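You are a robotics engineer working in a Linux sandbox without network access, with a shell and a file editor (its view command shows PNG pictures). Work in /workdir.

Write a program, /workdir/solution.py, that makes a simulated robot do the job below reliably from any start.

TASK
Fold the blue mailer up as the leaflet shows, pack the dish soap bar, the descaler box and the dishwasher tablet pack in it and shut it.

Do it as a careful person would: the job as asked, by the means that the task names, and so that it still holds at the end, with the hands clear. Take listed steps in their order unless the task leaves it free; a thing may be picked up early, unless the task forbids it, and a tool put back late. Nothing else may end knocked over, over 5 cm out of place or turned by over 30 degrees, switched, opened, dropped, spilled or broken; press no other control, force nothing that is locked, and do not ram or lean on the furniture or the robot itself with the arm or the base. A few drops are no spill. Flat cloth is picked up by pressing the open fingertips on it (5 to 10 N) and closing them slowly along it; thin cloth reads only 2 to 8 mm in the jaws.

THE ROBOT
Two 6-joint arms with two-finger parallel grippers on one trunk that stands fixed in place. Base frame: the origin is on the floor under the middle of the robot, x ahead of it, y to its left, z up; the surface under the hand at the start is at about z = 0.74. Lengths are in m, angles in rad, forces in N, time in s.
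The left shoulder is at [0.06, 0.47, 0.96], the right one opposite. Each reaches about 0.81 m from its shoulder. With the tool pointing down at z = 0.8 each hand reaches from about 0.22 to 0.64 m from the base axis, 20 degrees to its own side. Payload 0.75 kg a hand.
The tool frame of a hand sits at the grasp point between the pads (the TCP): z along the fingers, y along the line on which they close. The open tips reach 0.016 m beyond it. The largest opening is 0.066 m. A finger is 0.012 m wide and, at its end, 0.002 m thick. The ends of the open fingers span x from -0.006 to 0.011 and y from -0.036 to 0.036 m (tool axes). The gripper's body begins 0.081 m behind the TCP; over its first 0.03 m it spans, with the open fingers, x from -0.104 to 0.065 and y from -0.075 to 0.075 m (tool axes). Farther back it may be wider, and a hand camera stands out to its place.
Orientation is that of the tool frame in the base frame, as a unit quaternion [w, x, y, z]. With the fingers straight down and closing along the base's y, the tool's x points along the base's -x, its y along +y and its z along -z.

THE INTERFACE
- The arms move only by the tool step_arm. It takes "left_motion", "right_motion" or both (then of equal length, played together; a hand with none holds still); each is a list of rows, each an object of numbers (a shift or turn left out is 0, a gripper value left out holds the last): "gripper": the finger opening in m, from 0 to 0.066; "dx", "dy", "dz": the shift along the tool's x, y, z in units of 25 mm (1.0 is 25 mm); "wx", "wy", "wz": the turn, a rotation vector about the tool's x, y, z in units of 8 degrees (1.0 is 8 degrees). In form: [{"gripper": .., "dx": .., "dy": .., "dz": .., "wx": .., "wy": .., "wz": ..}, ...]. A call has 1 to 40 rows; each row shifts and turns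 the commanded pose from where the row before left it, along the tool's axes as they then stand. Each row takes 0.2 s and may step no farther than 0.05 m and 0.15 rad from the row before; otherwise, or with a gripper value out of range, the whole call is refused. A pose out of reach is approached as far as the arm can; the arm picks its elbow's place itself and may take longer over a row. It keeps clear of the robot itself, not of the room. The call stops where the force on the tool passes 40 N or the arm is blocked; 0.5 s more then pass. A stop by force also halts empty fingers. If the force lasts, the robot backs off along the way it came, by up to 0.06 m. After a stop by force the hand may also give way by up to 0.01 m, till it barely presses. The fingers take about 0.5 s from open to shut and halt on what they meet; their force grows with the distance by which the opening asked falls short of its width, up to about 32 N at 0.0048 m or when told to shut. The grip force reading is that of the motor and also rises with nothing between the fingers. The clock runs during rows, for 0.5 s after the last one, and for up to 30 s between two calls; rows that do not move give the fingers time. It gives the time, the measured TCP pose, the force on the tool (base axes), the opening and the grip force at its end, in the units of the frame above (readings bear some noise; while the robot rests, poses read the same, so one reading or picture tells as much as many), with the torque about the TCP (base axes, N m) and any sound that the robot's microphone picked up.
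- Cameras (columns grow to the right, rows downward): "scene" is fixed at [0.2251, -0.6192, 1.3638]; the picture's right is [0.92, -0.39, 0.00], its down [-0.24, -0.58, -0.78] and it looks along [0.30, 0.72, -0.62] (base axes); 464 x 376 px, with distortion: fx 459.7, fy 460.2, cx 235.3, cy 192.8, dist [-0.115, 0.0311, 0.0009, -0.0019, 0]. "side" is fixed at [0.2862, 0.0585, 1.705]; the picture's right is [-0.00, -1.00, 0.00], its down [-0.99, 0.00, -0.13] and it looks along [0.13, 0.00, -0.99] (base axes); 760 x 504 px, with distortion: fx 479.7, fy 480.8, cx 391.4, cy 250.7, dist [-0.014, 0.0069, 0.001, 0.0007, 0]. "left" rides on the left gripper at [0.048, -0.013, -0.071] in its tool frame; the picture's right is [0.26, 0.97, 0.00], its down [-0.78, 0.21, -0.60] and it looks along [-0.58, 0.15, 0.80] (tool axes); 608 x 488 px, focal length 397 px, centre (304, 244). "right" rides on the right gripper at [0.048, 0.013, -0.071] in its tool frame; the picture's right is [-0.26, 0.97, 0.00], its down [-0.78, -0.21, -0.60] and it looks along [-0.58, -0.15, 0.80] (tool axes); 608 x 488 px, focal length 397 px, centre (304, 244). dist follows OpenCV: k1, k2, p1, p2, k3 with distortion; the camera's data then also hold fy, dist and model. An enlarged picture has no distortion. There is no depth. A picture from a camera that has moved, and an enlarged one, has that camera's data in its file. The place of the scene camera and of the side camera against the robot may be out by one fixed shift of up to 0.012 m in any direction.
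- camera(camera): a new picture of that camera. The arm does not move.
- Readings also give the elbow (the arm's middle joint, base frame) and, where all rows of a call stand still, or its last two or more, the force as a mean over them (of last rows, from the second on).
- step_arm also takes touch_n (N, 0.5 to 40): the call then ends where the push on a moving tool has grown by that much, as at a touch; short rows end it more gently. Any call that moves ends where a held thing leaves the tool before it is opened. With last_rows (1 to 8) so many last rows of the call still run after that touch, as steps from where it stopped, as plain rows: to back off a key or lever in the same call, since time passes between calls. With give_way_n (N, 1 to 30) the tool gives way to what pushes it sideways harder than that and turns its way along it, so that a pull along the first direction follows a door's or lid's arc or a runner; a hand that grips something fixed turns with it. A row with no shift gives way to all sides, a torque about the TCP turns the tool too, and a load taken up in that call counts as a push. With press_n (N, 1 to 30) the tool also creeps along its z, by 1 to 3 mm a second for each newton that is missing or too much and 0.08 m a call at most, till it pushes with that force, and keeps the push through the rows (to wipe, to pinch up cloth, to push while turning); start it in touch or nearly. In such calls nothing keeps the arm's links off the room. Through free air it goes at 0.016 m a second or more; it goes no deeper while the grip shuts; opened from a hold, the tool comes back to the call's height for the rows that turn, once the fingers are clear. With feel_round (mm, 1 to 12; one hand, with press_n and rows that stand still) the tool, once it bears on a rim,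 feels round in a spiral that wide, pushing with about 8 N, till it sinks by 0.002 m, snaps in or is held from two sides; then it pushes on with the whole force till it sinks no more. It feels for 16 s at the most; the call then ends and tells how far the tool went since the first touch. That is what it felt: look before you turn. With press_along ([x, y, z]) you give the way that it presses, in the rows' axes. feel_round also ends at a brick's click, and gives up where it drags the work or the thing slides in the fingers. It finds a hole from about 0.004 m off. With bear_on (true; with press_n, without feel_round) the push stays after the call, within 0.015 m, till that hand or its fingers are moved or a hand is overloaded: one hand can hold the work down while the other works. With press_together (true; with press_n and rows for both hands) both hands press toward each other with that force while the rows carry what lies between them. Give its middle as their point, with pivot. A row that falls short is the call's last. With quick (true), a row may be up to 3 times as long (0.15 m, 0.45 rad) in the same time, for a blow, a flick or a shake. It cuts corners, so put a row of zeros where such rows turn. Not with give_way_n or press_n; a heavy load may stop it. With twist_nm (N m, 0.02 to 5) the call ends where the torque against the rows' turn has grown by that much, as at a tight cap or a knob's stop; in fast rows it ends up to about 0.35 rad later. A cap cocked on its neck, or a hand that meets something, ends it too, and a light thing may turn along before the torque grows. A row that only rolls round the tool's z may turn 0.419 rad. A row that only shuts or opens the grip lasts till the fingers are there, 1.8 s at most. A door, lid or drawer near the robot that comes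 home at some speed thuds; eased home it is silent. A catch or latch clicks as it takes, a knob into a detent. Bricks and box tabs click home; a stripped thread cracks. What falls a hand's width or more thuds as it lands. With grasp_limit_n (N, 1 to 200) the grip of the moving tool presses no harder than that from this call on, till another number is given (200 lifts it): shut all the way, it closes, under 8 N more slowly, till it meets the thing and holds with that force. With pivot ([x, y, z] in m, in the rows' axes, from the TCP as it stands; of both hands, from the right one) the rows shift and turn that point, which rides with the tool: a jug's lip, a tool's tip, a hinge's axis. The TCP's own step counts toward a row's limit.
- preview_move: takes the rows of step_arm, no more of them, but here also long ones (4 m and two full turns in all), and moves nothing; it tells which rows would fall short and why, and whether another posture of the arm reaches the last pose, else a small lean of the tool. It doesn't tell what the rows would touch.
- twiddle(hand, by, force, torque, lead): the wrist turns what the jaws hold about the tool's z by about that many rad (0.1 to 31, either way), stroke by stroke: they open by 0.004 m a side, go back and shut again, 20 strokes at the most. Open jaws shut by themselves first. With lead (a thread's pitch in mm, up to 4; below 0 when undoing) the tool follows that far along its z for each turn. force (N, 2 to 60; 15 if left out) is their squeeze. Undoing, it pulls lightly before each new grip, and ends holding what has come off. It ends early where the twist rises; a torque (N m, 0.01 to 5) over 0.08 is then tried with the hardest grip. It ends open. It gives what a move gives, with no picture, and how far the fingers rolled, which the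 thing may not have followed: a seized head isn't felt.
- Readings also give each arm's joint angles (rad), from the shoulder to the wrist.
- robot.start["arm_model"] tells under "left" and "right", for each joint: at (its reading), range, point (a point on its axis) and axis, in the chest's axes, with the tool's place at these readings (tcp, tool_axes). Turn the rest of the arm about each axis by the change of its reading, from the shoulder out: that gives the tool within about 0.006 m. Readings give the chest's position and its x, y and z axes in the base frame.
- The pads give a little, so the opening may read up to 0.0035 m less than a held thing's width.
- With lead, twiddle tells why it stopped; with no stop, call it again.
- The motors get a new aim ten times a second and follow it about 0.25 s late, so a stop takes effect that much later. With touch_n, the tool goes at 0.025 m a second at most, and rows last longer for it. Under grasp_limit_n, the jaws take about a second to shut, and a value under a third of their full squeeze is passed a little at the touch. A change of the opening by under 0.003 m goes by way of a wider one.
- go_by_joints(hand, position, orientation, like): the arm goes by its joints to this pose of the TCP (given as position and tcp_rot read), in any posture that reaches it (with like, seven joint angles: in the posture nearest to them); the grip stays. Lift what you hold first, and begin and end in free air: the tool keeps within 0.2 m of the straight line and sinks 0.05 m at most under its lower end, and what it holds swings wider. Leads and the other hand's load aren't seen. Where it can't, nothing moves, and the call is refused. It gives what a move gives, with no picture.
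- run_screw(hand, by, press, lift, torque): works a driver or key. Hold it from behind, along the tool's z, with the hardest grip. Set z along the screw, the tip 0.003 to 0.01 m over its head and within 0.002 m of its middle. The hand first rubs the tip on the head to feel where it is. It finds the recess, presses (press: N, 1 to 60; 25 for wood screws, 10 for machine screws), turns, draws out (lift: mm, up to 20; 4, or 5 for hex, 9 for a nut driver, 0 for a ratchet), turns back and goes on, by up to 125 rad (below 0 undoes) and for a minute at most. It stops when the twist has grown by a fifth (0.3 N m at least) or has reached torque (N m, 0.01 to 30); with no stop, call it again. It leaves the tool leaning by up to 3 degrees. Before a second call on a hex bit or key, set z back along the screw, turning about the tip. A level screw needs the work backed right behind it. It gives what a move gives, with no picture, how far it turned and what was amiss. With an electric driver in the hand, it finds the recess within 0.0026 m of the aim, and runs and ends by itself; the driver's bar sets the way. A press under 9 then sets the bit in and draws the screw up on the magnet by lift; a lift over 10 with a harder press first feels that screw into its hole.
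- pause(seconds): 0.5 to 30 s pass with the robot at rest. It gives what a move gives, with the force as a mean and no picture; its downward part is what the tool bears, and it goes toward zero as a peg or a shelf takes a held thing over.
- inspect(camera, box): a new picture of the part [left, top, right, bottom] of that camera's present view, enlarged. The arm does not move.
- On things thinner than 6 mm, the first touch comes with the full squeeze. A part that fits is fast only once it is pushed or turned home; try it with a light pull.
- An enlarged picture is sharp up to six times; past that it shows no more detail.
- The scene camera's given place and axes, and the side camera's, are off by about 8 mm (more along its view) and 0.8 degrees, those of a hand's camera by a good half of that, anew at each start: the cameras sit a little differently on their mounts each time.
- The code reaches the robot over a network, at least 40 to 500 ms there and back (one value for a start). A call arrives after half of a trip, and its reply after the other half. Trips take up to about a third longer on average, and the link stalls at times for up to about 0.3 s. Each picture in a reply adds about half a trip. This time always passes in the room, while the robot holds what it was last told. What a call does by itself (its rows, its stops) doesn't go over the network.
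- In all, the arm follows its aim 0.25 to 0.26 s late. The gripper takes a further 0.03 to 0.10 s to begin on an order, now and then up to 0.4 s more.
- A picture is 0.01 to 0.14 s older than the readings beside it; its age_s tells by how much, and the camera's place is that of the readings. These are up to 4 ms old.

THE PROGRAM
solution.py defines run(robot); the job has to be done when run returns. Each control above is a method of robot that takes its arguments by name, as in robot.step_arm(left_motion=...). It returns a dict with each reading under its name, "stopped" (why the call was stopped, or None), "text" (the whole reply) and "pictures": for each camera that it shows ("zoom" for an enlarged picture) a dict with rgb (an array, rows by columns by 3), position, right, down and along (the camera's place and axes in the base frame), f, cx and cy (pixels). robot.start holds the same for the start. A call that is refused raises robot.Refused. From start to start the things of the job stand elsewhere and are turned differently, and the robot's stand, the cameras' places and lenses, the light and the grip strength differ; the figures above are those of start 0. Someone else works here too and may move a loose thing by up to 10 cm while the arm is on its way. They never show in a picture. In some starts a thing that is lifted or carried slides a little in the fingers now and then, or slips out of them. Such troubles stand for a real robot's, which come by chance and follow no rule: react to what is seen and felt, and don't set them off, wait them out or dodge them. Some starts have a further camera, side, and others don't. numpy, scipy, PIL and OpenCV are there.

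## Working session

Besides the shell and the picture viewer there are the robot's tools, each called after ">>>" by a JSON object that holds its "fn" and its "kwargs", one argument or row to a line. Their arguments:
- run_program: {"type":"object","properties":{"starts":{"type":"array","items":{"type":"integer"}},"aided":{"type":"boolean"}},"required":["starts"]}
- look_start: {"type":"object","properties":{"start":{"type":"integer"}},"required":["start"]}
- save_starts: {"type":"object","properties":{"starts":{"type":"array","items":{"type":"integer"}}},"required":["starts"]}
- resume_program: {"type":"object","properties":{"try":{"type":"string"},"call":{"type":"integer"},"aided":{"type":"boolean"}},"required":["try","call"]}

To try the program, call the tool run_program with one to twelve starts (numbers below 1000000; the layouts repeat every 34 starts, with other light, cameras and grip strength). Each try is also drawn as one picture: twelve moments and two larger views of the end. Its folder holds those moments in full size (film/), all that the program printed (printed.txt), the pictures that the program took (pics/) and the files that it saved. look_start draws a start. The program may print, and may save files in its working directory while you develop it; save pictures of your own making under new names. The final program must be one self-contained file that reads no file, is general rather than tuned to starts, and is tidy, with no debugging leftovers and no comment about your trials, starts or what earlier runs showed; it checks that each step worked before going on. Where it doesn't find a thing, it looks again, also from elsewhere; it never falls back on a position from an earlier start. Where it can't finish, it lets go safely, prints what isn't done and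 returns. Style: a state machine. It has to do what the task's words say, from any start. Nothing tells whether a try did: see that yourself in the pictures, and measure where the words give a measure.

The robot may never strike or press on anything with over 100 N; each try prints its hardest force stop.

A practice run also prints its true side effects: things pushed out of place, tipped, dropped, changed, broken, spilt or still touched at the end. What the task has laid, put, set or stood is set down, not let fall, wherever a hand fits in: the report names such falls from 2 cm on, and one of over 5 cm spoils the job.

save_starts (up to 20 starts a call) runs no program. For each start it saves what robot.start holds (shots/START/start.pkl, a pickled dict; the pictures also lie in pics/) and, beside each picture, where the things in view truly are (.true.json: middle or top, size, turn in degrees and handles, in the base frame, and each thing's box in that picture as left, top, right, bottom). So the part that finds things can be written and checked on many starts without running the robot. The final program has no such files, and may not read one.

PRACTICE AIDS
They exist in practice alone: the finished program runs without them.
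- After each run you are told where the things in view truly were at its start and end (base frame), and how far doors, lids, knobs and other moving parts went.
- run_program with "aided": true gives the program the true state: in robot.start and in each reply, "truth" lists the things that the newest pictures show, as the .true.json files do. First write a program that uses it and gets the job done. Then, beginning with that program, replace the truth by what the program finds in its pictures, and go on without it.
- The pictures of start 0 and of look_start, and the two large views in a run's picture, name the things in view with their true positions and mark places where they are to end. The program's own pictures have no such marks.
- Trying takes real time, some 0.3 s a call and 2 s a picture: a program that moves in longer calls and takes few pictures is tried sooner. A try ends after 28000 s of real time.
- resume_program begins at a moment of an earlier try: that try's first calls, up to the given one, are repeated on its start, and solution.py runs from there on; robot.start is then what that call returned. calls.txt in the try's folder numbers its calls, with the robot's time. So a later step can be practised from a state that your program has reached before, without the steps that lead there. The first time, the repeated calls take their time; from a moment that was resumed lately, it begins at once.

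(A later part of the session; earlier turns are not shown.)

```bash
cd /workdir; cat dev/final/0*.py dev/final/10_geometry.py dev/final/20_arm.py dev/final/30_mailer.py
```

```text
"""Fold the blue mailer, pack the soap, the descaler and the tablet pack in it, and shut it.

Lengths are in mm, with z counted from the table top. Angles are in degrees, joint angles in radians.
The mailer's frame lies under the middle of its base, with x toward the lid and y to the left.
A side is +1 (left) or -1 (right); an end is +1 (back) or -1 (front).
"""
import itertools
from functools import partial

import cv2
import numpy as np
from scipy import ndimage
from scipy.spatial import cKDTree
from scipy.spatial.transform import Rotation

LEFT, RIGHT = 1, -1
BACK, FRONT = 1, -1
SIDES = {LEFT: "left", RIGHT: "right"}
ENDS = {BACK: "back", FRONT: "front"}
X, Y, Z = np.eye(3)
TABLE_TOP = np.array([0, 0, 0.74])


class Trouble(Exception):
    """A step could not be done as planned."""


# ---------------------------------------------------------------- geometry

def sin(degrees):
    return np.sin(np.radians(degrees))


def cos(degrees):
    return np.cos(np.radians(degrees))


def unit(v):
    return np.asarray(v, float) / np.linalg.norm(v)


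def in_mm(point):
    return (np.asarray(point, float) - TABLE_TOP) * 1000


def rotation(vector):
    return cv2.Rodrigues(np.asarray(vector, float))[0]


def rotation_vector(matrix):
    return Rotation.from_matrix(matrix).as_rotvec()


def pose(axes, origin):
    T = np.eye(4)
    T[:3, :3], T[:3, 3] = axes, origin
    return T


def shift(x=0, y=0, z=0):
    return pose(np.eye(3), [x, y, z])


def turn(axis, degrees, about=(0, 0, 0)):
    axes = rotation(np.radians(degrees) * np.asarray(axis))
    return pose(axes, about - axes @ about)


def on_table(x, y, yaw=0):
    return shift(x, y) @ turn(Z, yaw)


def place_of(T):
    """x, y and yaw of a pose."""
    return np.array([T[0, 3], T[1, 3], np.degrees(np.arctan2(T[1, 0], T[0, 0]))])


def inverse(T):
    return pose(T[:3, :3].T, -T[:3, :3].T @ T[:3, 3])


def apply(T, points):
    return np.asarray(points) @ T[:3, :3].T + T[:3, 3]


def axes_from(z, x):
    z = unit(z)
    x = unit(x - z * np.dot(x, z))
    return np.stack([x, np.cross(z, x), z], 1)


def difference(A, B):
    """The shift and the rotation vector that lead from A to B, in the common frame."""
    return np.r_[B[:3, 3] - A[:3, 3], rotation_vector(B[:3, :3] @ A[:3, :3].T)]


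def is_near(A, B, mm, degrees):
    step = difference(A, B)
    return np.linalg.norm(step[:3]) < mm and np.linalg.norm(step[3:]) < np.radians(degrees)


def displaced(T, step):
    return pose(rotation(step[3:]) @ T[:3, :3], T[:3, 3] + step[:3])


def line(A, B, pace, swing=0.1):
    """Poses from A (left out) to B, no more than pace mm and swing rad apart."""
    step = difference(A, B)
    n = int(np.ceil(max(np.linalg.norm(step[:3]) / pace, np.linalg.norm(step[3:]) / swing, 1)))
    return [displaced(A, step * (i + 1) / n) for i in range(n)]


def grid(*axes):
    return np.stack(np.meshgrid(*axes, indexing="ij"), -1).astype(float)


def block(x, y, z, spacing=10):
    """Points on the surface of a box."""
    points = grid(*[np.linspace(a, b, int((b - a) / spacing) + 2) for a, b in (x, y, z)])
    surface = np.ones(points.shape[:3], bool)
    surface[1:-1, 1:-1, 1:-1] = False
    return points[surface]


# ---------------------------------------------------------------- the arms

FINGERTIP = np.array([3.5, 0, 16])
OPEN = 66


def finger_points():
    points = []
    for z in np.r_[16, 12, np.arange(6, -82, -7.0)]:
        xs = np.interp(z, [-66, -58, 16], [-29, -28, -1.5]), np.interp(z, [-81, -62, -52, -36, 16], [16, 27, 27, 17, 8.5])
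        ys = np.interp(z, [-81, 16], [6, 0]), np.interp(z, [-81, -42, 16], [27, 24, 1.8])
        points += [(x, y, z) for x in np.linspace(*xs, 3) for y in ys]
    return np.array(points)


FINGER = finger_points()
GRIPPER_BODY = np.vstack([block((-25, 15), (-75, 75), (-110, -81), 14), block((15, 30), (-45, 45), (-110, -81), 20),
                          block((-104, -55), (-22, 22), (-145, -83), 16), block((-32, 28), (-30, 30), (-230, -110), 22)])


def hand_points(side, opening):
    """Points on the surface of a gripper, in its tool frame."""
    finger = FINGER + opening / 2 * Y
    camera = block((42, 65), (-12, 12), (-90, -65), 13) - side * 13 * Y
    return np.vstack([finger, finger * [1, -1, 1], GRIPPER_BODY, camera])


class Arm:
    """One arm: its kinematics, where it truly is, and the orders that make its soft joints follow an aim."""

    JOINTS = [0, 1, 3, 4, 5, 6]
    FRICTION_LAG = np.radians([0.25, 0.27, 0.24, 0.12, 0.15, 0.3])
    SAG = np.radians([0, 1.0, 0.98, 3.5, 0.7, 0])
    STIFFNESS = np.array([45, 265, 227, 12, 60, 12.0])
    PER_METRE = np.array([1e-3, 1e-3, 1e-3, 1, 1, 1])

    def __init__(self, start, side):
        self.side, self.name = side, SIDES[side]
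        model = start["arm_model"][self.name]
        chest = pose(np.array(start["chest axes"], float).T, in_mm(start["chest position"]))
        self.rest, self.limits, points, axes = (np.array(model[key], float)[self.JOINTS]
                                                for key in ("at", "range", "point", "axis"))
        self.points = apply(chest, 1000 * points)
        self.axes = np.array([unit(chest[:3, :3] @ axis) for axis in axes])
        self.tool = pose(Rotation.from_matrix(chest[:3, :3] @ np.array(model["tool_axes"]).T).as_matrix(),
                         apply(chest, 1000 * np.array(model["tcp"])))
        self.cross = np.array([np.cross(np.eye(3), axis) for axis in self.axes])
        self.offsets, self.base = np.zeros(6), np.eye(4)
        self.read(start)
        self.grip = self.opening
        self.camera = self.given_camera = inverse(self.read_pose) @ camera_pose(start["pictures"][self.name])
        self.held = np.zeros((0, 3))
        self.forget_orders()

    def read(self, reply):
        w, x, y, z = reply[self.name + "_tcp_rot"]
        self.read_pose = pose(Rotation.from_quat([x, y, z, w]).as_matrix(), in_mm(reply[self.name + "_position"]))
        self.joints, _ = self.solve(self.read_pose, np.array(reply[self.name + "_joint angles"])[self.JOINTS])
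        self.opening = 1000 * reply[self.name + "_opening"]

    def forget_orders(self):
        """Take the place where the arm is as its aim, as the robot does after a stop."""
        self.goal = self.joints.copy()
        self.drift, self.trim, self.load = np.zeros(6), np.zeros(6), np.zeros(3)
        self.order = self.order_for(self.goal)
        self.anchored = False

    def chain(self, q):
        """The tool's pose, and each joint's point and axis."""
        angle = (q - self.rest)[:, None, None]
        turns = np.eye(3) + np.sin(angle) * self.cross + (1 - np.cos(angle)) * self.cross @ self.cross
        R, p, points, axes = np.eye(3), np.zeros(3), [], []
        for joint, point, axis in zip(turns, self.points, self.axes):
            points.append(R @ point + p)
            axes.append(R @ axis)
            R, p = R @ joint, p + R @ (point - joint @ point)
        return pose(R, p) @ self.tool, np.array(points), np.array(axes)

    def solve(self, target, q):
        for _ in range(25):
            T, points, axes = self.chain(q)
            error = difference(T, target) * self.PER_METRE
            if np.abs(error).max() < 2e-5:
                break
            J = np.hstack([np.cross(axes, T[:3, 3] - points), axes]).T * self.PER_METRE[:, None]
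            step = np.linalg.solve(J.T @ J + 1e-5 * np.eye(6), J.T @ error)
            q = q + step * min(1, 0.4 / np.abs(step).max())
        return q, np.abs(error).max() < 1e-3

    def pose_at(self, q):
        return self.base @ self.chain(q + self.offsets)[0]

    @property
    def pose(self):
        return self.pose_at(self.joints)

    @property
    def aim(self):
        return self.pose_at(self.goal)

    def allows(self, q, margin=0.03):
        return bool((q > self.limits[:, 0] + margin).all() and (q < self.limits[:, 1] - margin).all())

    def posture(self, target, reach=615):
        """Joint readings that put the tool at target with the wrist bent its usual way, or None."""
        target = inverse(self.base) @ target
        if np.linalg.norm(apply(target, -200 * Z) - self.points[1]) > reach:
            return None
        for roll, spin in ((0, 0), (1.3, -2), (-1.3, 2)):
            q, found = self.solve(target, np.array([0.9, 0.4, 1.8, roll, 0.9, spin]))
            if q[4] < 0:
                q, found = self.solve(target, q + [0, 0, 0, np.pi, -2 * q[4], np.pi])
            q = (q - self.offsets + np.pi) % (2 * np.pi) - np.pi
            if found and self.allows(q):
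                return q
        return None

    def is_easy(self, target):
        """Whether the arm reaches target with room to spare in all joints."""
        q = self.posture(target, 603)
        return q is not None and q[4] > 0.25 and self.allows(q, 0.1)

    def trace(self, poses):
        """Joint readings along poses that follow on from the present aim."""
        q, path = self.goal + self.offsets, []
        for T in poses:
            q, found = self.solve(inverse(self.base) @ T, q)
            if not (found and self.allows(q - self.offsets)):
                raise Trouble(f"the {self.name} arm cannot reach {np.round(T[:3, 3])}")
            path.append(q - self.offsets)
        return path

    def order_for(self, q):
        """The joint angles to ask for so that the arm rests at q, bearing its weight and pushing with its load."""
        T, points, axes = self.chain(q)
        levers = [np.cross(axes, p - points) / 1000 for p in (points[2], points[4], apply(T, [-50, 0, -120]), T[:3, 3])]
        index = np.arange(6)
        sag = self.SAG * (0.6 * levers[0][:, 2] * (index < 2) + 1.12 * levers[1][:, 2] * (index < 3) + levers[2][:, 2])
        lag = self.FRICTION_LAG + 0.41 * np.abs(sag) * (index < 3)
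        return q + sag + levers[3] @ self.load / self.STIFFNESS + self.drift * lag + self.trim

    def subdivided(self, path, pace, swing):
        """The joint path with points put in, so that the tool steps no more than pace mm and swing rad."""
        points, a = [], self.goal
        for b in path:
            n = max(1, int(np.ceil(np.abs(b - a).max() / 0.22)))
            while True:
                part = np.linspace(a, b, n + 1)
                poses = [self.pose_at(q) for q in part]
                steps = np.array([difference(A, B) for A, B in zip(poses, poses[1:])])
                excess = max(np.linalg.norm(steps[:, :3], axis=1).max() / pace,
                             np.linalg.norm(steps[:, 3:], axis=1).max() / swing)
                if excess <= 1.02:
                    break
                n = max(n + 1, int(n * excess))
            points += list(part[1:])
            a = b
        return points

    def rows(self, path, load):
        """Rows for step_arm along a joint path, over which the push changes evenly to load (N, base axes)."""
        rows, before = [], self.chain(self.order)[0]
        for q, push in zip(path, np.linspace(self.load, load, len(path) + 1)[1:]):
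            self.drift = np.clip(self.drift + (q - self.goal) / 0.002, -1, 1)
            self.goal, self.load = q, push
            change = self.order_for(q) - self.order
            size = difference(before, self.chain(self.order + change)[0])
            self.order = self.order + change / max(1, np.linalg.norm(size[:3]) / 47, np.linalg.norm(size[3:]) / 0.143)
            after = self.chain(self.order)[0]
            step = inverse(before) @ after
            values = np.r_[step[:3, 3] / 25, np.degrees(rotation_vector(step[:3, :3])) / 8]
            rows.append(dict(zip(("dx", "dy", "dz", "wx", "wy", "wz"), values.tolist())))
            before = after
        return rows

    def learn(self):
        """Take up half of the error that is left after a free move."""
        self.trim = self.trim + np.where(np.abs(self.drift) > 0.9, 0.5 * (self.goal - self.joints), 0)

    def shape(self, q, opening=None):
        """Points on the gripper, on what it holds and on the forearm."""
        T, points, axes = self.chain(q + self.offsets)
        hand = np.vstack([hand_points(self.side, self.grip if opening is None else opening), self.held])
        across = axes_from(axes[3], axes[4])
        ring = 35 * np.array([[cos(a), sin(a), 0] for a in range(0, 360, 45)]) @ across.T
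        spine = points[4] - np.arange(0, 300, 30)[:, None] * across[:, 2] * np.sign(across[:, 2] @ (points[4] - points[2]))
        return apply(self.base, np.vstack([apply(T, hand), (spine[:, None] + ring).reshape(-1, 3)]))


# ---------------------------------------------------------------- the mailer

CARD = 2.8
HALF_DEPTH, HALF_WIDTH = 45.55, 83.3
WALL, WALL_TOP, LID = 63, 6.85, 87.6
EAR_CREASE, EAR_END = 79.9, 121
WING_CREASE, TUCK_CREASE = 72.3, 196


def panel_table():
    """For each panel: its parent, its outline on the flat blank, and a point and the direction of its crease."""
    def mirrored(half):
        return half + [(x, -y) for x, y in half[::-1]]

    table = {
        "base": (None, mirrored([(-45.55, 83.3), (45.55, 83.3)]), (0, 0), (1, 0)),
        "front": ("base", mirrored([(-97, 2), (-101, 8.5), (-107.8, 11.3), (-107.8, 79.9), (-45.55, 79.9)]),
                  (-45.55, 0), (0, 1)),
        "back": ("base", mirrored([(45.55, 79.9), (108.4, 79.9)]), (45.55, 0), (0, -1)),
        "lid": ("back", mirrored([(108.4, 72.3), (196, 72.3)]), (108.4, 0), (0, -1)),
        "tuck": ("lid", mirrored([(196, 67.2), (230, 67.2), (239, 65.5), (246.3, 60.6), (251, 53.5), (252.7, 45)]),
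                 (196, 0), (0, -1))}
    outer = [(-45.5, 83.3), (-46.7, 89.5), (-46.7, 146.3), (46.7, 146.3), (46.7, 89.5), (45.5, 83.3)]
    top = [(-42.4, 146.3), (-42.3, 153.15), (42.3, 153.15), (42.4, 146.3)]
    inner = [(-42.3, 153.15), (-39.2, 213.9), (39.2, 213.9), (42.3, 153.15)]
    ear = [(49, 79.9), (49, 116.6), (53.2, 121), (90.3, 121), (104.9, 96), (106, 79.9)]
    wing = [(111.7, 72.3), (112.8, 81), (117.2, 92.8), (124.9, 104), (136.5, 116.2), (148.5, 125.6), (170.2, 125.6),
            (189.6, 72.3)]
    for k, side in SIDES.items():
        for name, parent, outline in (("outer", "base", outer), ("top", side + " outer", top),
                                      ("inner", side + " top", inner), ("back ear", "back", ear),
                                      ("front ear", "front", [(-x, y) for x, y in ear[::-1]]), ("wing", "lid", wing)):
            table[f"{side} {name}"] = (parent, [(x, k * y) for x, y in outline[::k]], (0, k * outline[0][1]), (k, 0))
    return table


PANELS = panel_table()
NAMES = list(PANELS)
OUTLINES = [np.array(outline) for _, outline, _, _ in PANELS.values()]
CREASE_POINTS = np.array([[*point, 0] for _, _, point, _ in PANELS.values()], float)
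CREASE_AXES = np.array([[*axis, 0] for _, _, _, axis in PANELS.values()], float)


def hinges_above(name):
    return [] if name == "base" else [name] + hinges_above(PANELS[name][0])


MOVED_BY = np.array([[hinge in hinges_above(name) for hinge in NAMES] for name in NAMES])


def panel_poses(angles):
    """For each panel, the transform from the flat blank to the mailer's frame."""
    poses = {"base": shift(z=CARD / 2)}
    for name, point, axis in zip(NAMES[1:], CREASE_POINTS[1:], CREASE_AXES[1:]):
        poses[name] = poses[PANELS[name][0]] @ turn(axis, angles.get(name, 0), point)
    return poses


def panel_map():
    labels = np.full((1040, 1040), 255, np.uint8)
    for index, outline in enumerate(OUTLINES):
        cv2.fillPoly(labels, [np.int32((outline[:, ::-1] * 2 + 520) * 16)], index, shift=4)
    return labels


PANEL_MAP = panel_map()


def panel_at(points):
    """Index of the panel at points of the flat blank; 255 beside it."""
    cells = np.clip(np.rint(points[..., :2] * 2 + 520), 0, 1039).astype(int)
    return PANEL_MAP[cells[..., 0], cells[..., 1]]


def edge_samples(spacing=4):
    """Points along the panels' edges: panel index, place, outward normal, and whether the edge is a cut one."""
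    rows = []
    for index, outline in enumerate(OUTLINES):
        for a, b in zip(outline, np.roll(outline, -1, 0)):
            along, count = unit(b - a), max(1, int(np.linalg.norm(b - a) / spacing))
            for point in a + (b - a) * (np.arange(count)[:, None] + 0.5) / count:
                at_tab = abs(point[0]) < 12 and abs(point[1]) > 213
                if not at_tab:
                    rows.append([index, *point, -along[1], along[0]])
    rows = np.array(rows)
    return rows[:, 0].astype(int), rows[:, 1:3], rows[:, 3:], panel_at(rows[:, 1:3] + 1.2 * rows[:, 3:]) == 255


EDGE_PANEL, EDGE_POINT, EDGE_NORMAL, EDGE_IS_CUT = edge_samples()
CARD_POINTS = np.vstack([grid(np.arange(-108, 253, 6), np.arange(-213, 214, 6), [0]).reshape(-1, 3),
                         np.c_[EDGE_POINT - 0.6 * EDGE_NORMAL, 0 * EDGE_PANEL]])
CARD_POINTS = CARD_POINTS[panel_at(CARD_POINTS) < 255]


class Mailer:
    """What is known of the mailer: its pose on the table and the angle of each crease."""

    def __init__(self, frame, angles=None):
        self.frame = frame
        self.angles = {name: 0.0 for name in NAMES[1:]} | (angles or {})

    def changed(self, frame=None, **angles):
        return Mailer(self.frame if frame is None else frame, self.angles | angles)

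    def poses(self):
        return self.frame @ np.array(list(panel_poses(self.angles).values()))

    def points(self):
        T = self.poses()[panel_at(CARD_POINTS)]
        return np.einsum("nij,nj->ni", T[:, :3, :3], CARD_POINTS) + T[:, :3, 3]

    def first_hit(self, eye, rays):
        """How many ray lengths from the eye each ray meets a face of the card; infinity if it does not."""
        poses = self.poses()
        origins = np.einsum("pji,pj->pi", poses[:, :3, :3], eye - poses[:, :3, 3])[:, None]
        directions = rays @ poses[:, :3, :3]
        slope = np.where(np.abs(directions[..., 2]) > 1e-9, directions[..., 2], 1e-9)
        reach = (np.sign(origins[..., 2]) * CARD / 2 - origins[..., 2]) / slope
        inside = panel_at(origins[..., :2] + reach[..., None] * directions[..., :2]) == np.arange(len(NAMES))[:, None]
        return np.where(inside & (reach > 0), reach, np.inf).min(0)

cat: 'dev/final/0*.py': No such file or directory
```

```bash
cd /workdir; cat dev/final/40_view.py dev/final/50_calibration.py dev/final/55_items.py dev/final/60_room.py dev/final/70_body.py
```

```text
# ---------------------------------------------------------------- pictures

def camera_pose(picture):
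    axes = Rotation.from_matrix(np.stack([picture["right"], picture["down"], picture["along"]], 1)).as_matrix()
    return pose(axes, in_mm(picture["position"]))


def sample(image, pixels):
    flat = np.float32(pixels).reshape(len(pixels), -1, 2)
    return cv2.remap(image, flat[..., 0], flat[..., 1], cv2.INTER_LINEAR, borderValue=0).reshape(pixels.shape[:-1])


class View:
    """A picture with its camera, and its pixels sorted by colour against that of the table's wood."""

    def __init__(self, picture, source, joints=None):
        self.source, self.joints = source, joints
        self.pose = self.given_pose = camera_pose(picture)
        self.focal, self.centre = picture["f"], np.array([picture["cx"], picture["cy"]]) - 0.5
        rgb = picture["rgb"]
        if picture.get("dist") is not None:
            def matrix(fy):
                return np.array([[self.focal, 0, self.centre[0]], [0, fy, self.centre[1]], [0, 0, 1]])
            rgb = cv2.undistort(rgb, matrix(picture.get("fy", self.focal)), np.array(picture["dist"], float), None,
                                matrix(self.focal))
        self.size = np.array(rgb.shape[1::-1])
        red, green, blue = cv2.split(cv2.GaussianBlur(np.float32(rgb), (0, 0), 0.7) + 8)
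        self.contrast = blue - red
        blueness, greenness, light = np.log(blue / red), np.log(green / red), (red + green + blue) / 3
        warm = (blueness < -0.12) & (greenness > -0.4) & (red > 70)
        middle, _ = self.project(grid(np.arange(300, 540, 3), np.arange(-310, 230, 3), [0]).reshape(-1, 3))
        u, v = np.int32(middle[self.contains(middle)]).T
        if warm[v, u].sum() > 100:
            wood = v[warm[v, u]], u[warm[v, u]]
        else:
            wood = blueness <= np.percentile(blueness, 15)
        self.blueness, greenness = blueness - np.median(blueness[wood]), greenness - np.median(greenness[wood])
        self.tint = greenness - 0.3 * self.blueness
        self.light = light / np.median(light[wood])
        self.neutral = 0.9 * np.clip(-np.median(blueness[wood]), 0.33, 0.65)
        self.blue = np.float32((self.blueness > self.neutral + 0.28) & (greenness > 0.25))
        self.wood = np.float32((self.blueness < 0.5 * self.neutral) & (np.abs(self.tint) < 0.05) & (self.light > 0.3))
        self.ground = np.float32((self.blueness < 0.25) & (self.light > 0.25)
                                 | (self.blueness < self.neutral + 0.15) & (self.light > 0.85))

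    @property
    def eye(self):
        return self.pose[:3, 3]

    def project(self, points):
        local = (points - self.eye) @ self.pose[:3, :3]
        depth = np.maximum(local[..., 2], 1.0)
        return local[..., :2] / depth[..., None] * self.focal + self.centre, depth

    def rays(self, pixels):
        return np.c_[(pixels - self.centre) / self.focal, np.ones(len(pixels))] @ self.pose[:3, :3].T

    def contains(self, pixels, margin=3):
        return ((pixels > margin) & (pixels < self.size - 1 - margin)).all(-1)

    def seen_at(self, image, points):
        return sample(image, self.project(points)[0])


def best_match(evidence, centre, span, height, shapes, cell, ring):
    """The place at which a flat shape ({yaw: outlines}) best fits the evidence.

    The evidence is a function of points: +1 on the thing, -1 beside it. Gives the pose, and how well the thing and a
    ring round it agree.
    """
    size = max(np.linalg.norm(outline, axis=1).max() for outlines in shapes.values() for outline in outlines)
    radius = int((size + ring) / cell) + 1
    xs, ys = (c + cell * np.arange(-radius - s // cell, radius + s // cell + 1) for c, s in zip(centre, span))
    seen = np.float32(evidence(grid(xs, ys, [height])[:, :, 0]))
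    best = (-np.inf, None, 0, 0)
    for yaw, outlines in shapes.items():
        inside = np.zeros((2 * radius + 1,) * 2, np.uint8)
        for outline in outlines:
            cv2.fillPoly(inside, [np.int32((outline[:, ::-1] / cell + radius) * 16)], 1, shift=4)
        around = cv2.dilate(inside, cv2.getStructuringElement(cv2.MORPH_ELLIPSE, (2 * int(ring / cell) + 1,) * 2)) - inside
        scores = cv2.matchTemplate(seen, np.float32(inside / inside.sum() - 0.6 * around / around.sum()), cv2.TM_CCORR)
        i, j = np.unravel_index(scores.argmax(), scores.shape)
        if scores[i, j] > best[0]:
            patch = seen[i:i + 2 * radius + 1, j:j + 2 * radius + 1]
            best = (scores[i, j], on_table(xs[i + radius], ys[j + radius], yaw), patch[inside > 0].mean(),
                    -patch[around > 0].mean())
    return best[1:]


def turned(outlines, yaws):
    return {yaw: [outline @ turn(Z, yaw)[:2, :2].T for outline in outlines] for yaw in yaws}


def card_evidence(views):
    def evidence(points):
        votes = np.array([view.seen_at(view.blue - view.wood, points) for view in views])
        return votes.sum(0) / np.maximum(np.abs(votes).sum(0), 1)
    return evidence


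def match_edges(view, mailer, reach):
    """Pair the card's edges that should show with the nearest change from blue to ground, within reach mm.

    Gives the points, their panels, the direction in space in which each was measured, and by how many mm it is off.
    """
    T = mailer.poses()[EDGE_PANEL]
    face = T[:, :3, 2] * np.sign(((view.eye - T[:, :3, 3]) * T[:, :3, 2]).sum(1))[:, None]
    points = np.einsum("nij,nj->ni", T[:, :3, :2], EDGE_POINT) + T[:, :3, 3] + face * CARD / 2
    outward = np.einsum("nij,nj->ni", T[:, :3, :2], EDGE_NORMAL)
    pixels, depth = view.project(points)
    sight = (points - view.eye) / np.linalg.norm(points - view.eye, axis=1)[:, None]
    across = np.cross(sight, np.cross(outward, face))
    across *= np.sign((across * outward).sum(1))[:, None] / (np.linalg.norm(across, axis=1)[:, None] + 1e-9)
    normal = (across @ view.pose[:3, :2])
    mm_per_pixel = depth / view.focal * np.linalg.norm(normal, axis=1)
    normal /= np.linalg.norm(normal, axis=1)[:, None] + 1e-9
    use = np.flatnonzero(view.contains(pixels) & (depth > 40) & ((sight * face).sum(1) < -0.15))
    shows = np.abs(mailer.first_hit(view.eye, points[use] - 1.5 * outward[use] - view.eye) - 1) * depth[use] < 1.5
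    free = np.isinf(mailer.first_hit(view.eye, points[use] + 3.5 * across[use] - view.eye))
    cut_shows = EDGE_IS_CUT[use] & (-(sight * outward).sum(1) * CARD / mm_per_pixel > 3)[use]
    use = use[shows & (free | cut_shows)]
    if len(use) == 0:
        return points[use], EDGE_PANEL[use], across[use], np.zeros(0)
    span = np.clip(reach / np.median(mm_per_pixel[use]), 3, 70)
    offsets, width = np.linspace(-span, span, 49), max(1.0, span / 24)

    def profile(image, lead):
        return sample(image, pixels[use, None] + (offsets + lead * width)[:, None] * normal[use, None])

    step = profile(view.contrast, -1) - profile(view.contrast, 1)
    peak = step >= ndimage.maximum_filter1d(step, 2 * int(2.5 * width * 24 / span) + 1, axis=1)
    beyond = np.maximum(profile(view.ground, 2.5), profile(view.ground, 5))
    valid = peak & (step > 10) & (profile(view.blue, -2.5) > 0.5) & (beyond > 0.5)
    valid[:, [0, -1]] = False
    nearest = np.where(valid, np.abs(offsets), np.inf).argmin(1)
    found = valid.any(1)
    use = use[found]
    return points[use], EDGE_PANEL[use], across[use], offsets[nearest[found]] * mm_per_pixel[use]


def robust_weights(misses, reach):
    return 1 / (1 + (misses / max(reach / 4, 0.5)) ** 2)


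# ---------------------------------------------------------------- calibration on the flat blank

def find_blank(views):
    """The flat blank's pose, to within the error of the cameras."""
    frame, inside, _ = best_match(card_evidence(views), (390, 0), (220, 320), CARD, turned(OUTLINES, range(-90, 91, 4)), 5, 25)
    return frame if inside > 0.45 else None


def sight_blank(view, frame):
    """The camera's pose against the flat blank and how sharply that is known, or None if too little of it shows."""
    x, y, yaw = place_of(frame)
    shapes = turned(OUTLINES, yaw + np.arange(-10, 11, 2))
    seeming, inside, _ = best_match(card_evidence([view]), (x, y), (48, 48), CARD, shapes, 3, 20)
    if inside < 0.1:
        return None
    blank, given = Mailer(seeming), view.pose
    prior = np.diag(1 / np.r_[[10] * 3, [0.06] * 3] ** 2)
    for reach in (14, 10, 7, 5, 3, 2, 1.5, 1.5):
        points, _, across, misses = match_edges(view, blank, reach)
        J = -np.hstack([across, np.cross(points - view.eye, across)])
        weighted = J.T * robust_weights(misses, reach)
        information = weighted @ J
        step = np.linalg.solve(information + prior, weighted @ misses - prior @ difference(given, view.pose))
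        view.pose = displaced(view.pose, step)
    relative, view.pose = inverse(seeming) @ view.pose, given
    if (np.abs(misses) < 1).sum() < 50 or np.median(np.abs(misses)) > 0.6:
        return None
    spread = np.linalg.inv(information + prior / 100) + np.diag(np.r_[[0.35] * 3, [0.0014] * 3] ** 2)
    return relative, np.linalg.cholesky(np.linalg.inv(spread)).T


def calibrate(arms, views, frame):
    """Fit the arms' errors, the cameras' places and the blank's pose to all sightings of the blank.

    Sets the arms and the views; gives the blank's pose and how many sightings of each camera agree with it.
    """
    sightings = [(view, *sighting) for view in views if (sighting := sight_blank(view, frame))]
    by_name = {arm.name: arm for arm in arms.values()}
    given = {name: arm.given_camera for name, arm in by_name.items()}
    given |= {view.source: view.given_pose for view in views if view.joints is None}
    hand, fixed = [5] * 3 + [0.006] * 3, [6] * 3 + [0.01] * 3
    spread = np.r_[[40, 40, 10], np.tile([0.017, 0.005, 0.005, 0.045, 0.03, 0.05, 6, 2.5, 1, 0.005, 0.006, 1e-6], 2),
                   hand, hand, fixed * (len(given) - 2)]
    upright = {name: arm.posture(pose(axes_from(-Z, -X), [350, 0, 100])) + arm.offsets for name, arm in by_name.items()}

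    def unpack(values):
        values = values * spread
        errors = {name: (row[:6], shift(*arm.points[1]) @ displaced(np.eye(4), row[6:]) @ shift(*-arm.points[1]))
                  for (name, arm), row in zip(by_name.items(), values[3:27].reshape(2, 12))}
        cameras = {name: displaced(T, step) for (name, T), step in zip(given.items(), values[27:].reshape(-1, 6))}
        return on_table(*(place_of(frame) + values[:3])), errors, cameras

    def tool(name, joints, errors):
        offsets, base = errors[name]
        return base @ by_name[name].chain(joints + offsets)[0]

    def eye(view, errors, cameras):
        return cameras[view.source] if view.joints is None else tool(view.source, view.joints, errors) @ cameras[view.source]

    def residuals(values):
        blank, errors, cameras = unpack(values)
        seen = [sharpness @ difference(blank @ relative, eye(view, errors, cameras)) for view, relative, sharpness in sightings]
        misread = [(tool(name, q, errors) - by_name[name].chain(q)[0])[:3, 3] / 3.5 for name, q in upright.items()]
        return np.concatenate(seen + misread + [values])

    values = np.zeros(len(spread))
    for _ in range(3):
        now, step = residuals(values), 0 * values
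        J = np.array([residuals(values + nudge) - now for nudge in 0.01 * np.eye(len(values))]).T / 0.01
        for scale in (100, 30, 15, 8, 5, 4, 4):
            misfits = np.linalg.norm((now + J @ step)[:6 * len(sightings)].reshape(-1, 6), axis=1)
            weighted = J.T * np.r_[np.repeat(1 / (1 + (misfits / scale) ** 2), 6), np.ones(len(now) - 6 * len(misfits))]
            step = -np.linalg.solve(weighted @ J, weighted @ now)
        values = values + step
    blank, errors, cameras = unpack(values)
    for name, arm in by_name.items():
        (arm.offsets, arm.base), arm.camera = errors[name], cameras[name]
    for view in views:
        view.pose = eye(view, errors, cameras)
    agreeing = [view.source for (view, _, _), misfit in zip(sightings, misfits) if misfit < 7]
    return blank, {name: agreeing.count(name) for name in given}
# ---------------------------------------------------------------- the things to pack

class Item:
    """A thing to pack: its size and colour, its place in the mailer, and where it was last seen."""

    def __init__(self, name, size, colour, berth):
        self.name, self.size, self.colour, self.berth = name, np.array(size, float), colour, np.array(berth, float)
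        self.frame, self.packed = None, False

    def corners(self):
        return grid([-0.5, 0.5], [-0.5, 0.5], [0, 1]).reshape(-1, 3) * self.size

    def points(self, frame=None):
        length, width, height = self.size
        return apply(self.frame if frame is None else frame,
                     block((-length / 2, length / 2), (-width / 2, width / 2), (0, height), 8))

    def lies_in(self, area):
        return area.query(self.points()[:, :2])[0].min() < 12

    def evidence(self, view):
        """+1 for a pixel of its colour, +0.2 for one that may be glare on it, -1 for a pixel of something else."""
        colours = {"yellow": (view.tint > 0.06) & (view.blueness < 0.25) & (view.light > 0.5),
                   "red": (view.tint < -0.09) & (view.light > 0.25),
                   "white": (np.abs(view.blueness / view.neutral - 1.1) < 0.55) & (view.light > 0.5)}
        own, glare = colours.pop(self.colour), colours.pop("white", False) & (view.light > 1.05)
        other = np.any([view.wood, view.blue, *colours.values()], axis=0)
        return np.float32(np.select([own, glare, other], [1, 0.2, -1]))

    def search(self, views, room, centre, span):
        """Find the top face in several pictures at once; gives its pose, or None."""
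        def evidence(points):
            votes = np.array([view.seen_at(self.evidence(view), points) for view in views])
            weights = (votes != 0) + 1.5 * (votes > 0.9)
            return (weights * votes).sum(0) / np.maximum(weights.sum(0), 1) * room.on_table(points)

        shapes = turned([self.corners()[[0, 2, 6, 4], :2]], range(0, 180, 6))
        frame, inside, around = best_match(evidence, centre, span, self.size[2], shapes, 3, 21)
        self.scores = inside, around  # DEV
        return frame if inside > 0.3 and around > 0.3 else None

    def sight(self, view, near):
        """Fit the outline of the whole thing to one close picture; gives its pose, or None."""
        image, height = self.evidence(view), self.size[2]
        x, y, yaw = place_of(near)
        for span, yaws, cell in ((24, range(-30, 31, 5), 2), (4, np.arange(-4, 4.1, 1), 0.5)):
            shapes = {}
            for angle in yaw + np.array(yaws):
                rays = apply(on_table(x, y, angle), self.corners()) - view.eye
                level = view.eye + rays * ((height - view.eye[2]) / rays[:, 2:])
                shapes[angle] = [cv2.convexHull(np.float32(level[:, :2] - [x, y]))[:, 0]]
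            frame, inside, around = best_match(lambda points: view.seen_at(image, points), (x, y), (span, span), height,
                                               shapes, cell, 10)
            x, y, yaw = place_of(frame)
        self.scores = inside, around  # DEV
        return frame if inside > 0.45 and around > 0.55 else None


def things_to_pack():
    return [Item("descaler box", (68, 40, 17), "red", (2, 24, CARD)),
            Item("dishwasher tablet pack", (74, 42, 17), "white", (2, -23, CARD)),
            Item("dish soap bar", (72, 46, 18), "yellow", (2, 0, CARD + 17))]


# ---------------------------------------------------------------- the room

class Room:
    """The table's edges, and a map of what stands round the work place: the robot's stand, the rack, the leaflet."""

    CELL = 5
    XS, YS, ZS = np.arange(100, 801, CELL), np.arange(-560, 561, CELL), np.arange(0, 301, CELL)
    CELLS = grid(XS, YS, [0])[:, :, 0]
    STAND_EDGE, STAND_HEIGHT, RACK_HEIGHT, LEAFLET_SLOPE = 175, 80, 112, 2

    def __init__(self):
        self.front, self.right, self.rack = self.XS[0], self.YS[0], self.YS[-1]
        self.set_heights(np.zeros(self.CELLS.shape[:2]))

    def find_edges(self, views, blank):
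        """The table ends at a straight line beyond which all is greyer than the wood."""
        def step(points, outward):
            total = 0
            for view in views:
                beyond = points + 5 * outward
                greyer = view.seen_at(view.blueness, beyond) - view.seen_at(view.blueness, points - 5 * outward)
                floor = (view.seen_at(view.light, beyond) > 0.3) & (view.seen_at(view.blue, beyond) == 0)
                total += view.seen_at(view.wood, points - 5 * outward) * floor * np.clip(greyer - 0.04, 0, 0.15)
            return total

        x, y = blank[:2, 3]
        self.front = self.XS[(step(self.CELLS, -X).sum(1) * (self.XS < x - 40)).argmax()]
        self.right = self.YS[(step(self.CELLS, -Y).sum(0) * (self.YS < y - 150)).argmax()]

    def on_table(self, points, margin=0):
        return (points[..., 0] > self.front + margin) & (points[..., 1] > self.right + margin)

    def find_obstacles(self, views, loose):
        """Whatever hides the wood and is not one of the loose things (given as points) is in the way."""
        wood = sum(view.seen_at(view.wood, self.CELLS) for view in views)
        other = sum(view.seen_at((1 - view.wood) * (view.light > 0.6), self.CELLS) for view in views)
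        taken = cKDTree(loose[:, :2]).query(self.CELLS[..., :2])[0] < 14
        blocked = self.on_table(self.CELLS, 10) & ~taken & (wood < np.maximum(other, 0.5))
        blocked &= ndimage.binary_opening(blocked, np.ones((5, 5)), border_value=1)
        beside = blocked & (np.abs(self.CELLS[..., 0] - 420) < 100) & (self.CELLS[..., 1] > 180)
        self.rack = self.CELLS[beside, 1].min(initial=self.YS[-1])
        heights = self.LEAFLET_SLOPE * self.CELL * np.cumsum(blocked, axis=0) * blocked
        self.set_heights(np.where(self.YS > self.rack - 15, self.RACK_HEIGHT * blocked, heights))

    def set_heights(self, heights):
        self.heights = heights
        solid = self.ZS < np.where(self.XS[:, None] <= self.STAND_EDGE, self.STAND_HEIGHT, heights)[..., None]
        self.distance = np.int16(self.CELL * (ndimage.distance_transform_edt(~solid) - ndimage.distance_transform_edt(solid)))

    def clearance(self, points):
        cells = np.rint((points - [self.XS[0], self.YS[0], 0]) / self.CELL).astype(int)
        cells = np.clip(cells, 0, np.array(self.distance.shape) - 1)
        return self.distance[tuple(cells.T)].min() - self.CELL / 2


# ---------------------------------------------------------------- moving and looking

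class Body:
    """Both arms and the cameras."""

    def __init__(self, robot):
        self.robot = robot
        self.arms = {side: Arm(robot.start, side) for side in SIDES}
        self.fixed = {name: View(picture, name) for name, picture in robot.start["pictures"].items()
                      if name not in SIDES.values()}
        self.fixed_poses = {name: view.pose for name, view in self.fixed.items()}
        self.clicked = False

    def call(self, control, **arguments):
        try:
            return self.take(getattr(self.robot, control)(**arguments))
        except self.robot.Refused as refusal:
            for arm in self.arms.values():
                arm.forget_orders()
            raise Trouble(f"{control} was refused: {refusal}") from None

    def take(self, reply):
        for arm in self.arms.values():
            arm.read(reply)
        self.clicked |= "click" in str(reply.get("heard"))
        return reply

    def pause(self, seconds):
        self.call("pause", seconds=seconds)

    def play(self, paths, grips=None, loads=None, gradual=False, pace=30, swing=0.11, resumed=False, **options):
        """Run joint paths ({side: path}) together, changing grips (at once or gradually) and loads on the way."""
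        paths = {side: self.arms[side].subdivided(path, pace, swing) for side, path in paths.items()}
        loads = {side: np.array((loads or {}).get(side, arm.load), float) for side, arm in self.arms.items()}
        count = max(max(len(path), int(np.linalg.norm(loads[side] - self.arms[side].load) / 5) + 1)
                    for side, path in paths.items())
        motions = {}
        for side, path in paths.items():
            arm = self.arms[side]
            rows = motions[arm.name + "_motion"] = arm.rows(path + [path[-1]] * (count - len(path)), loads[side])
            if side in (grips or {}):
                end = grips[side]
                for row, opening in zip(rows, np.linspace(arm.grip, end, len(path) + 1)[1:] if gradual else [end]):
                    if opening == end or min(abs(opening - arm.grip), abs(opening - end)) > 3.2:
                        arm.grip, row["gripper"] = opening, float(opening) / 1000
        for first in range(0, count, 40):
            reply = self.call("step_arm", **{name: rows[first:first + 40] for name, rows in motions.items()}, **options)
            if reply["stopped"]:
                rest = {}
                for side, arm in self.arms.items():
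                    path = paths.get(side, [arm.goal])
                    rest[side] = path[int(np.argmin([np.linalg.norm(q - arm.joints) for q in path])):]
                    arm.forget_orders()
                if resumed or "held thing" not in reply["stopped"]:
                    raise Trouble(f"a move was stopped: {reply['stopped']}")
                return self.play(rest, grips, loads, gradual, pace, swing, True, **options)

    def move(self, targets, pace=20, **how):
        """Move tools ({side: poses}) in straight lines through the poses."""
        paths = {}
        for side, poses in targets.items():
            arm = self.arms[side]
            paths[side] = arm.trace([T for A, B in zip([arm.aim] + poses, poses) for T in line(A, B, pace)])
        self.play(paths, **how)

    def settle(self, side, times=1):
        """Bring a free hand nearer to its aim."""
        arm = self.arms[side]
        for _ in range(times):
            if np.linalg.norm(difference(arm.pose, arm.aim)[:3]) > 1:
                error = arm.goal - arm.joints
                arm.learn()
                arm.drift = np.where(np.abs(error) > 0.001, np.sign(error), 0)
                self.play({side: [arm.goal]})

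    def anchor(self, side):
        """Give a free arm its aim afresh, so that the rows that follow start from a known order."""
        arm = self.arms[side]
        T = arm.chain(arm.order)[0]
        x, y, z, w = Rotation.from_matrix(T[:3, :3]).as_quat().tolist()
        self.call("go_by_joints", hand=arm.name, position=(T[:3, 3] / 1000 + TABLE_TOP).tolist(),
                  orientation=[w, x, y, z], like=np.insert(arm.order, 2, 0).tolist())
        arm.anchored = True

    def hand_view(self, side):
        arm = self.arms[side]
        view = View(self.robot.camera(camera=arm.name)["pictures"][arm.name], arm.name, arm.joints)
        view.pose = arm.pose @ arm.camera
        return view

    def fixed_view(self, name, around=None, radius=0):
        """A picture of a fixed camera: all of it, or enlarged round a point."""
        if around is None:
            view = View(self.robot.camera(camera=name)["pictures"][name], name)
        else:
            whole = self.fixed[name]
            middle, depth = whole.project(np.asarray(around, float))
            half = np.minimum(whole.size / whole.size[1] * radius * whole.focal / depth, whole.size / 2)
            middle = np.clip(middle, half, whole.size - half)
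            box = np.int32(np.r_[middle - half, middle + half]).tolist()
            view = View(self.robot.inspect(camera=name, box=box)["pictures"]["zoom"], name)
        view.pose = self.fixed_poses[name]
        return view
```

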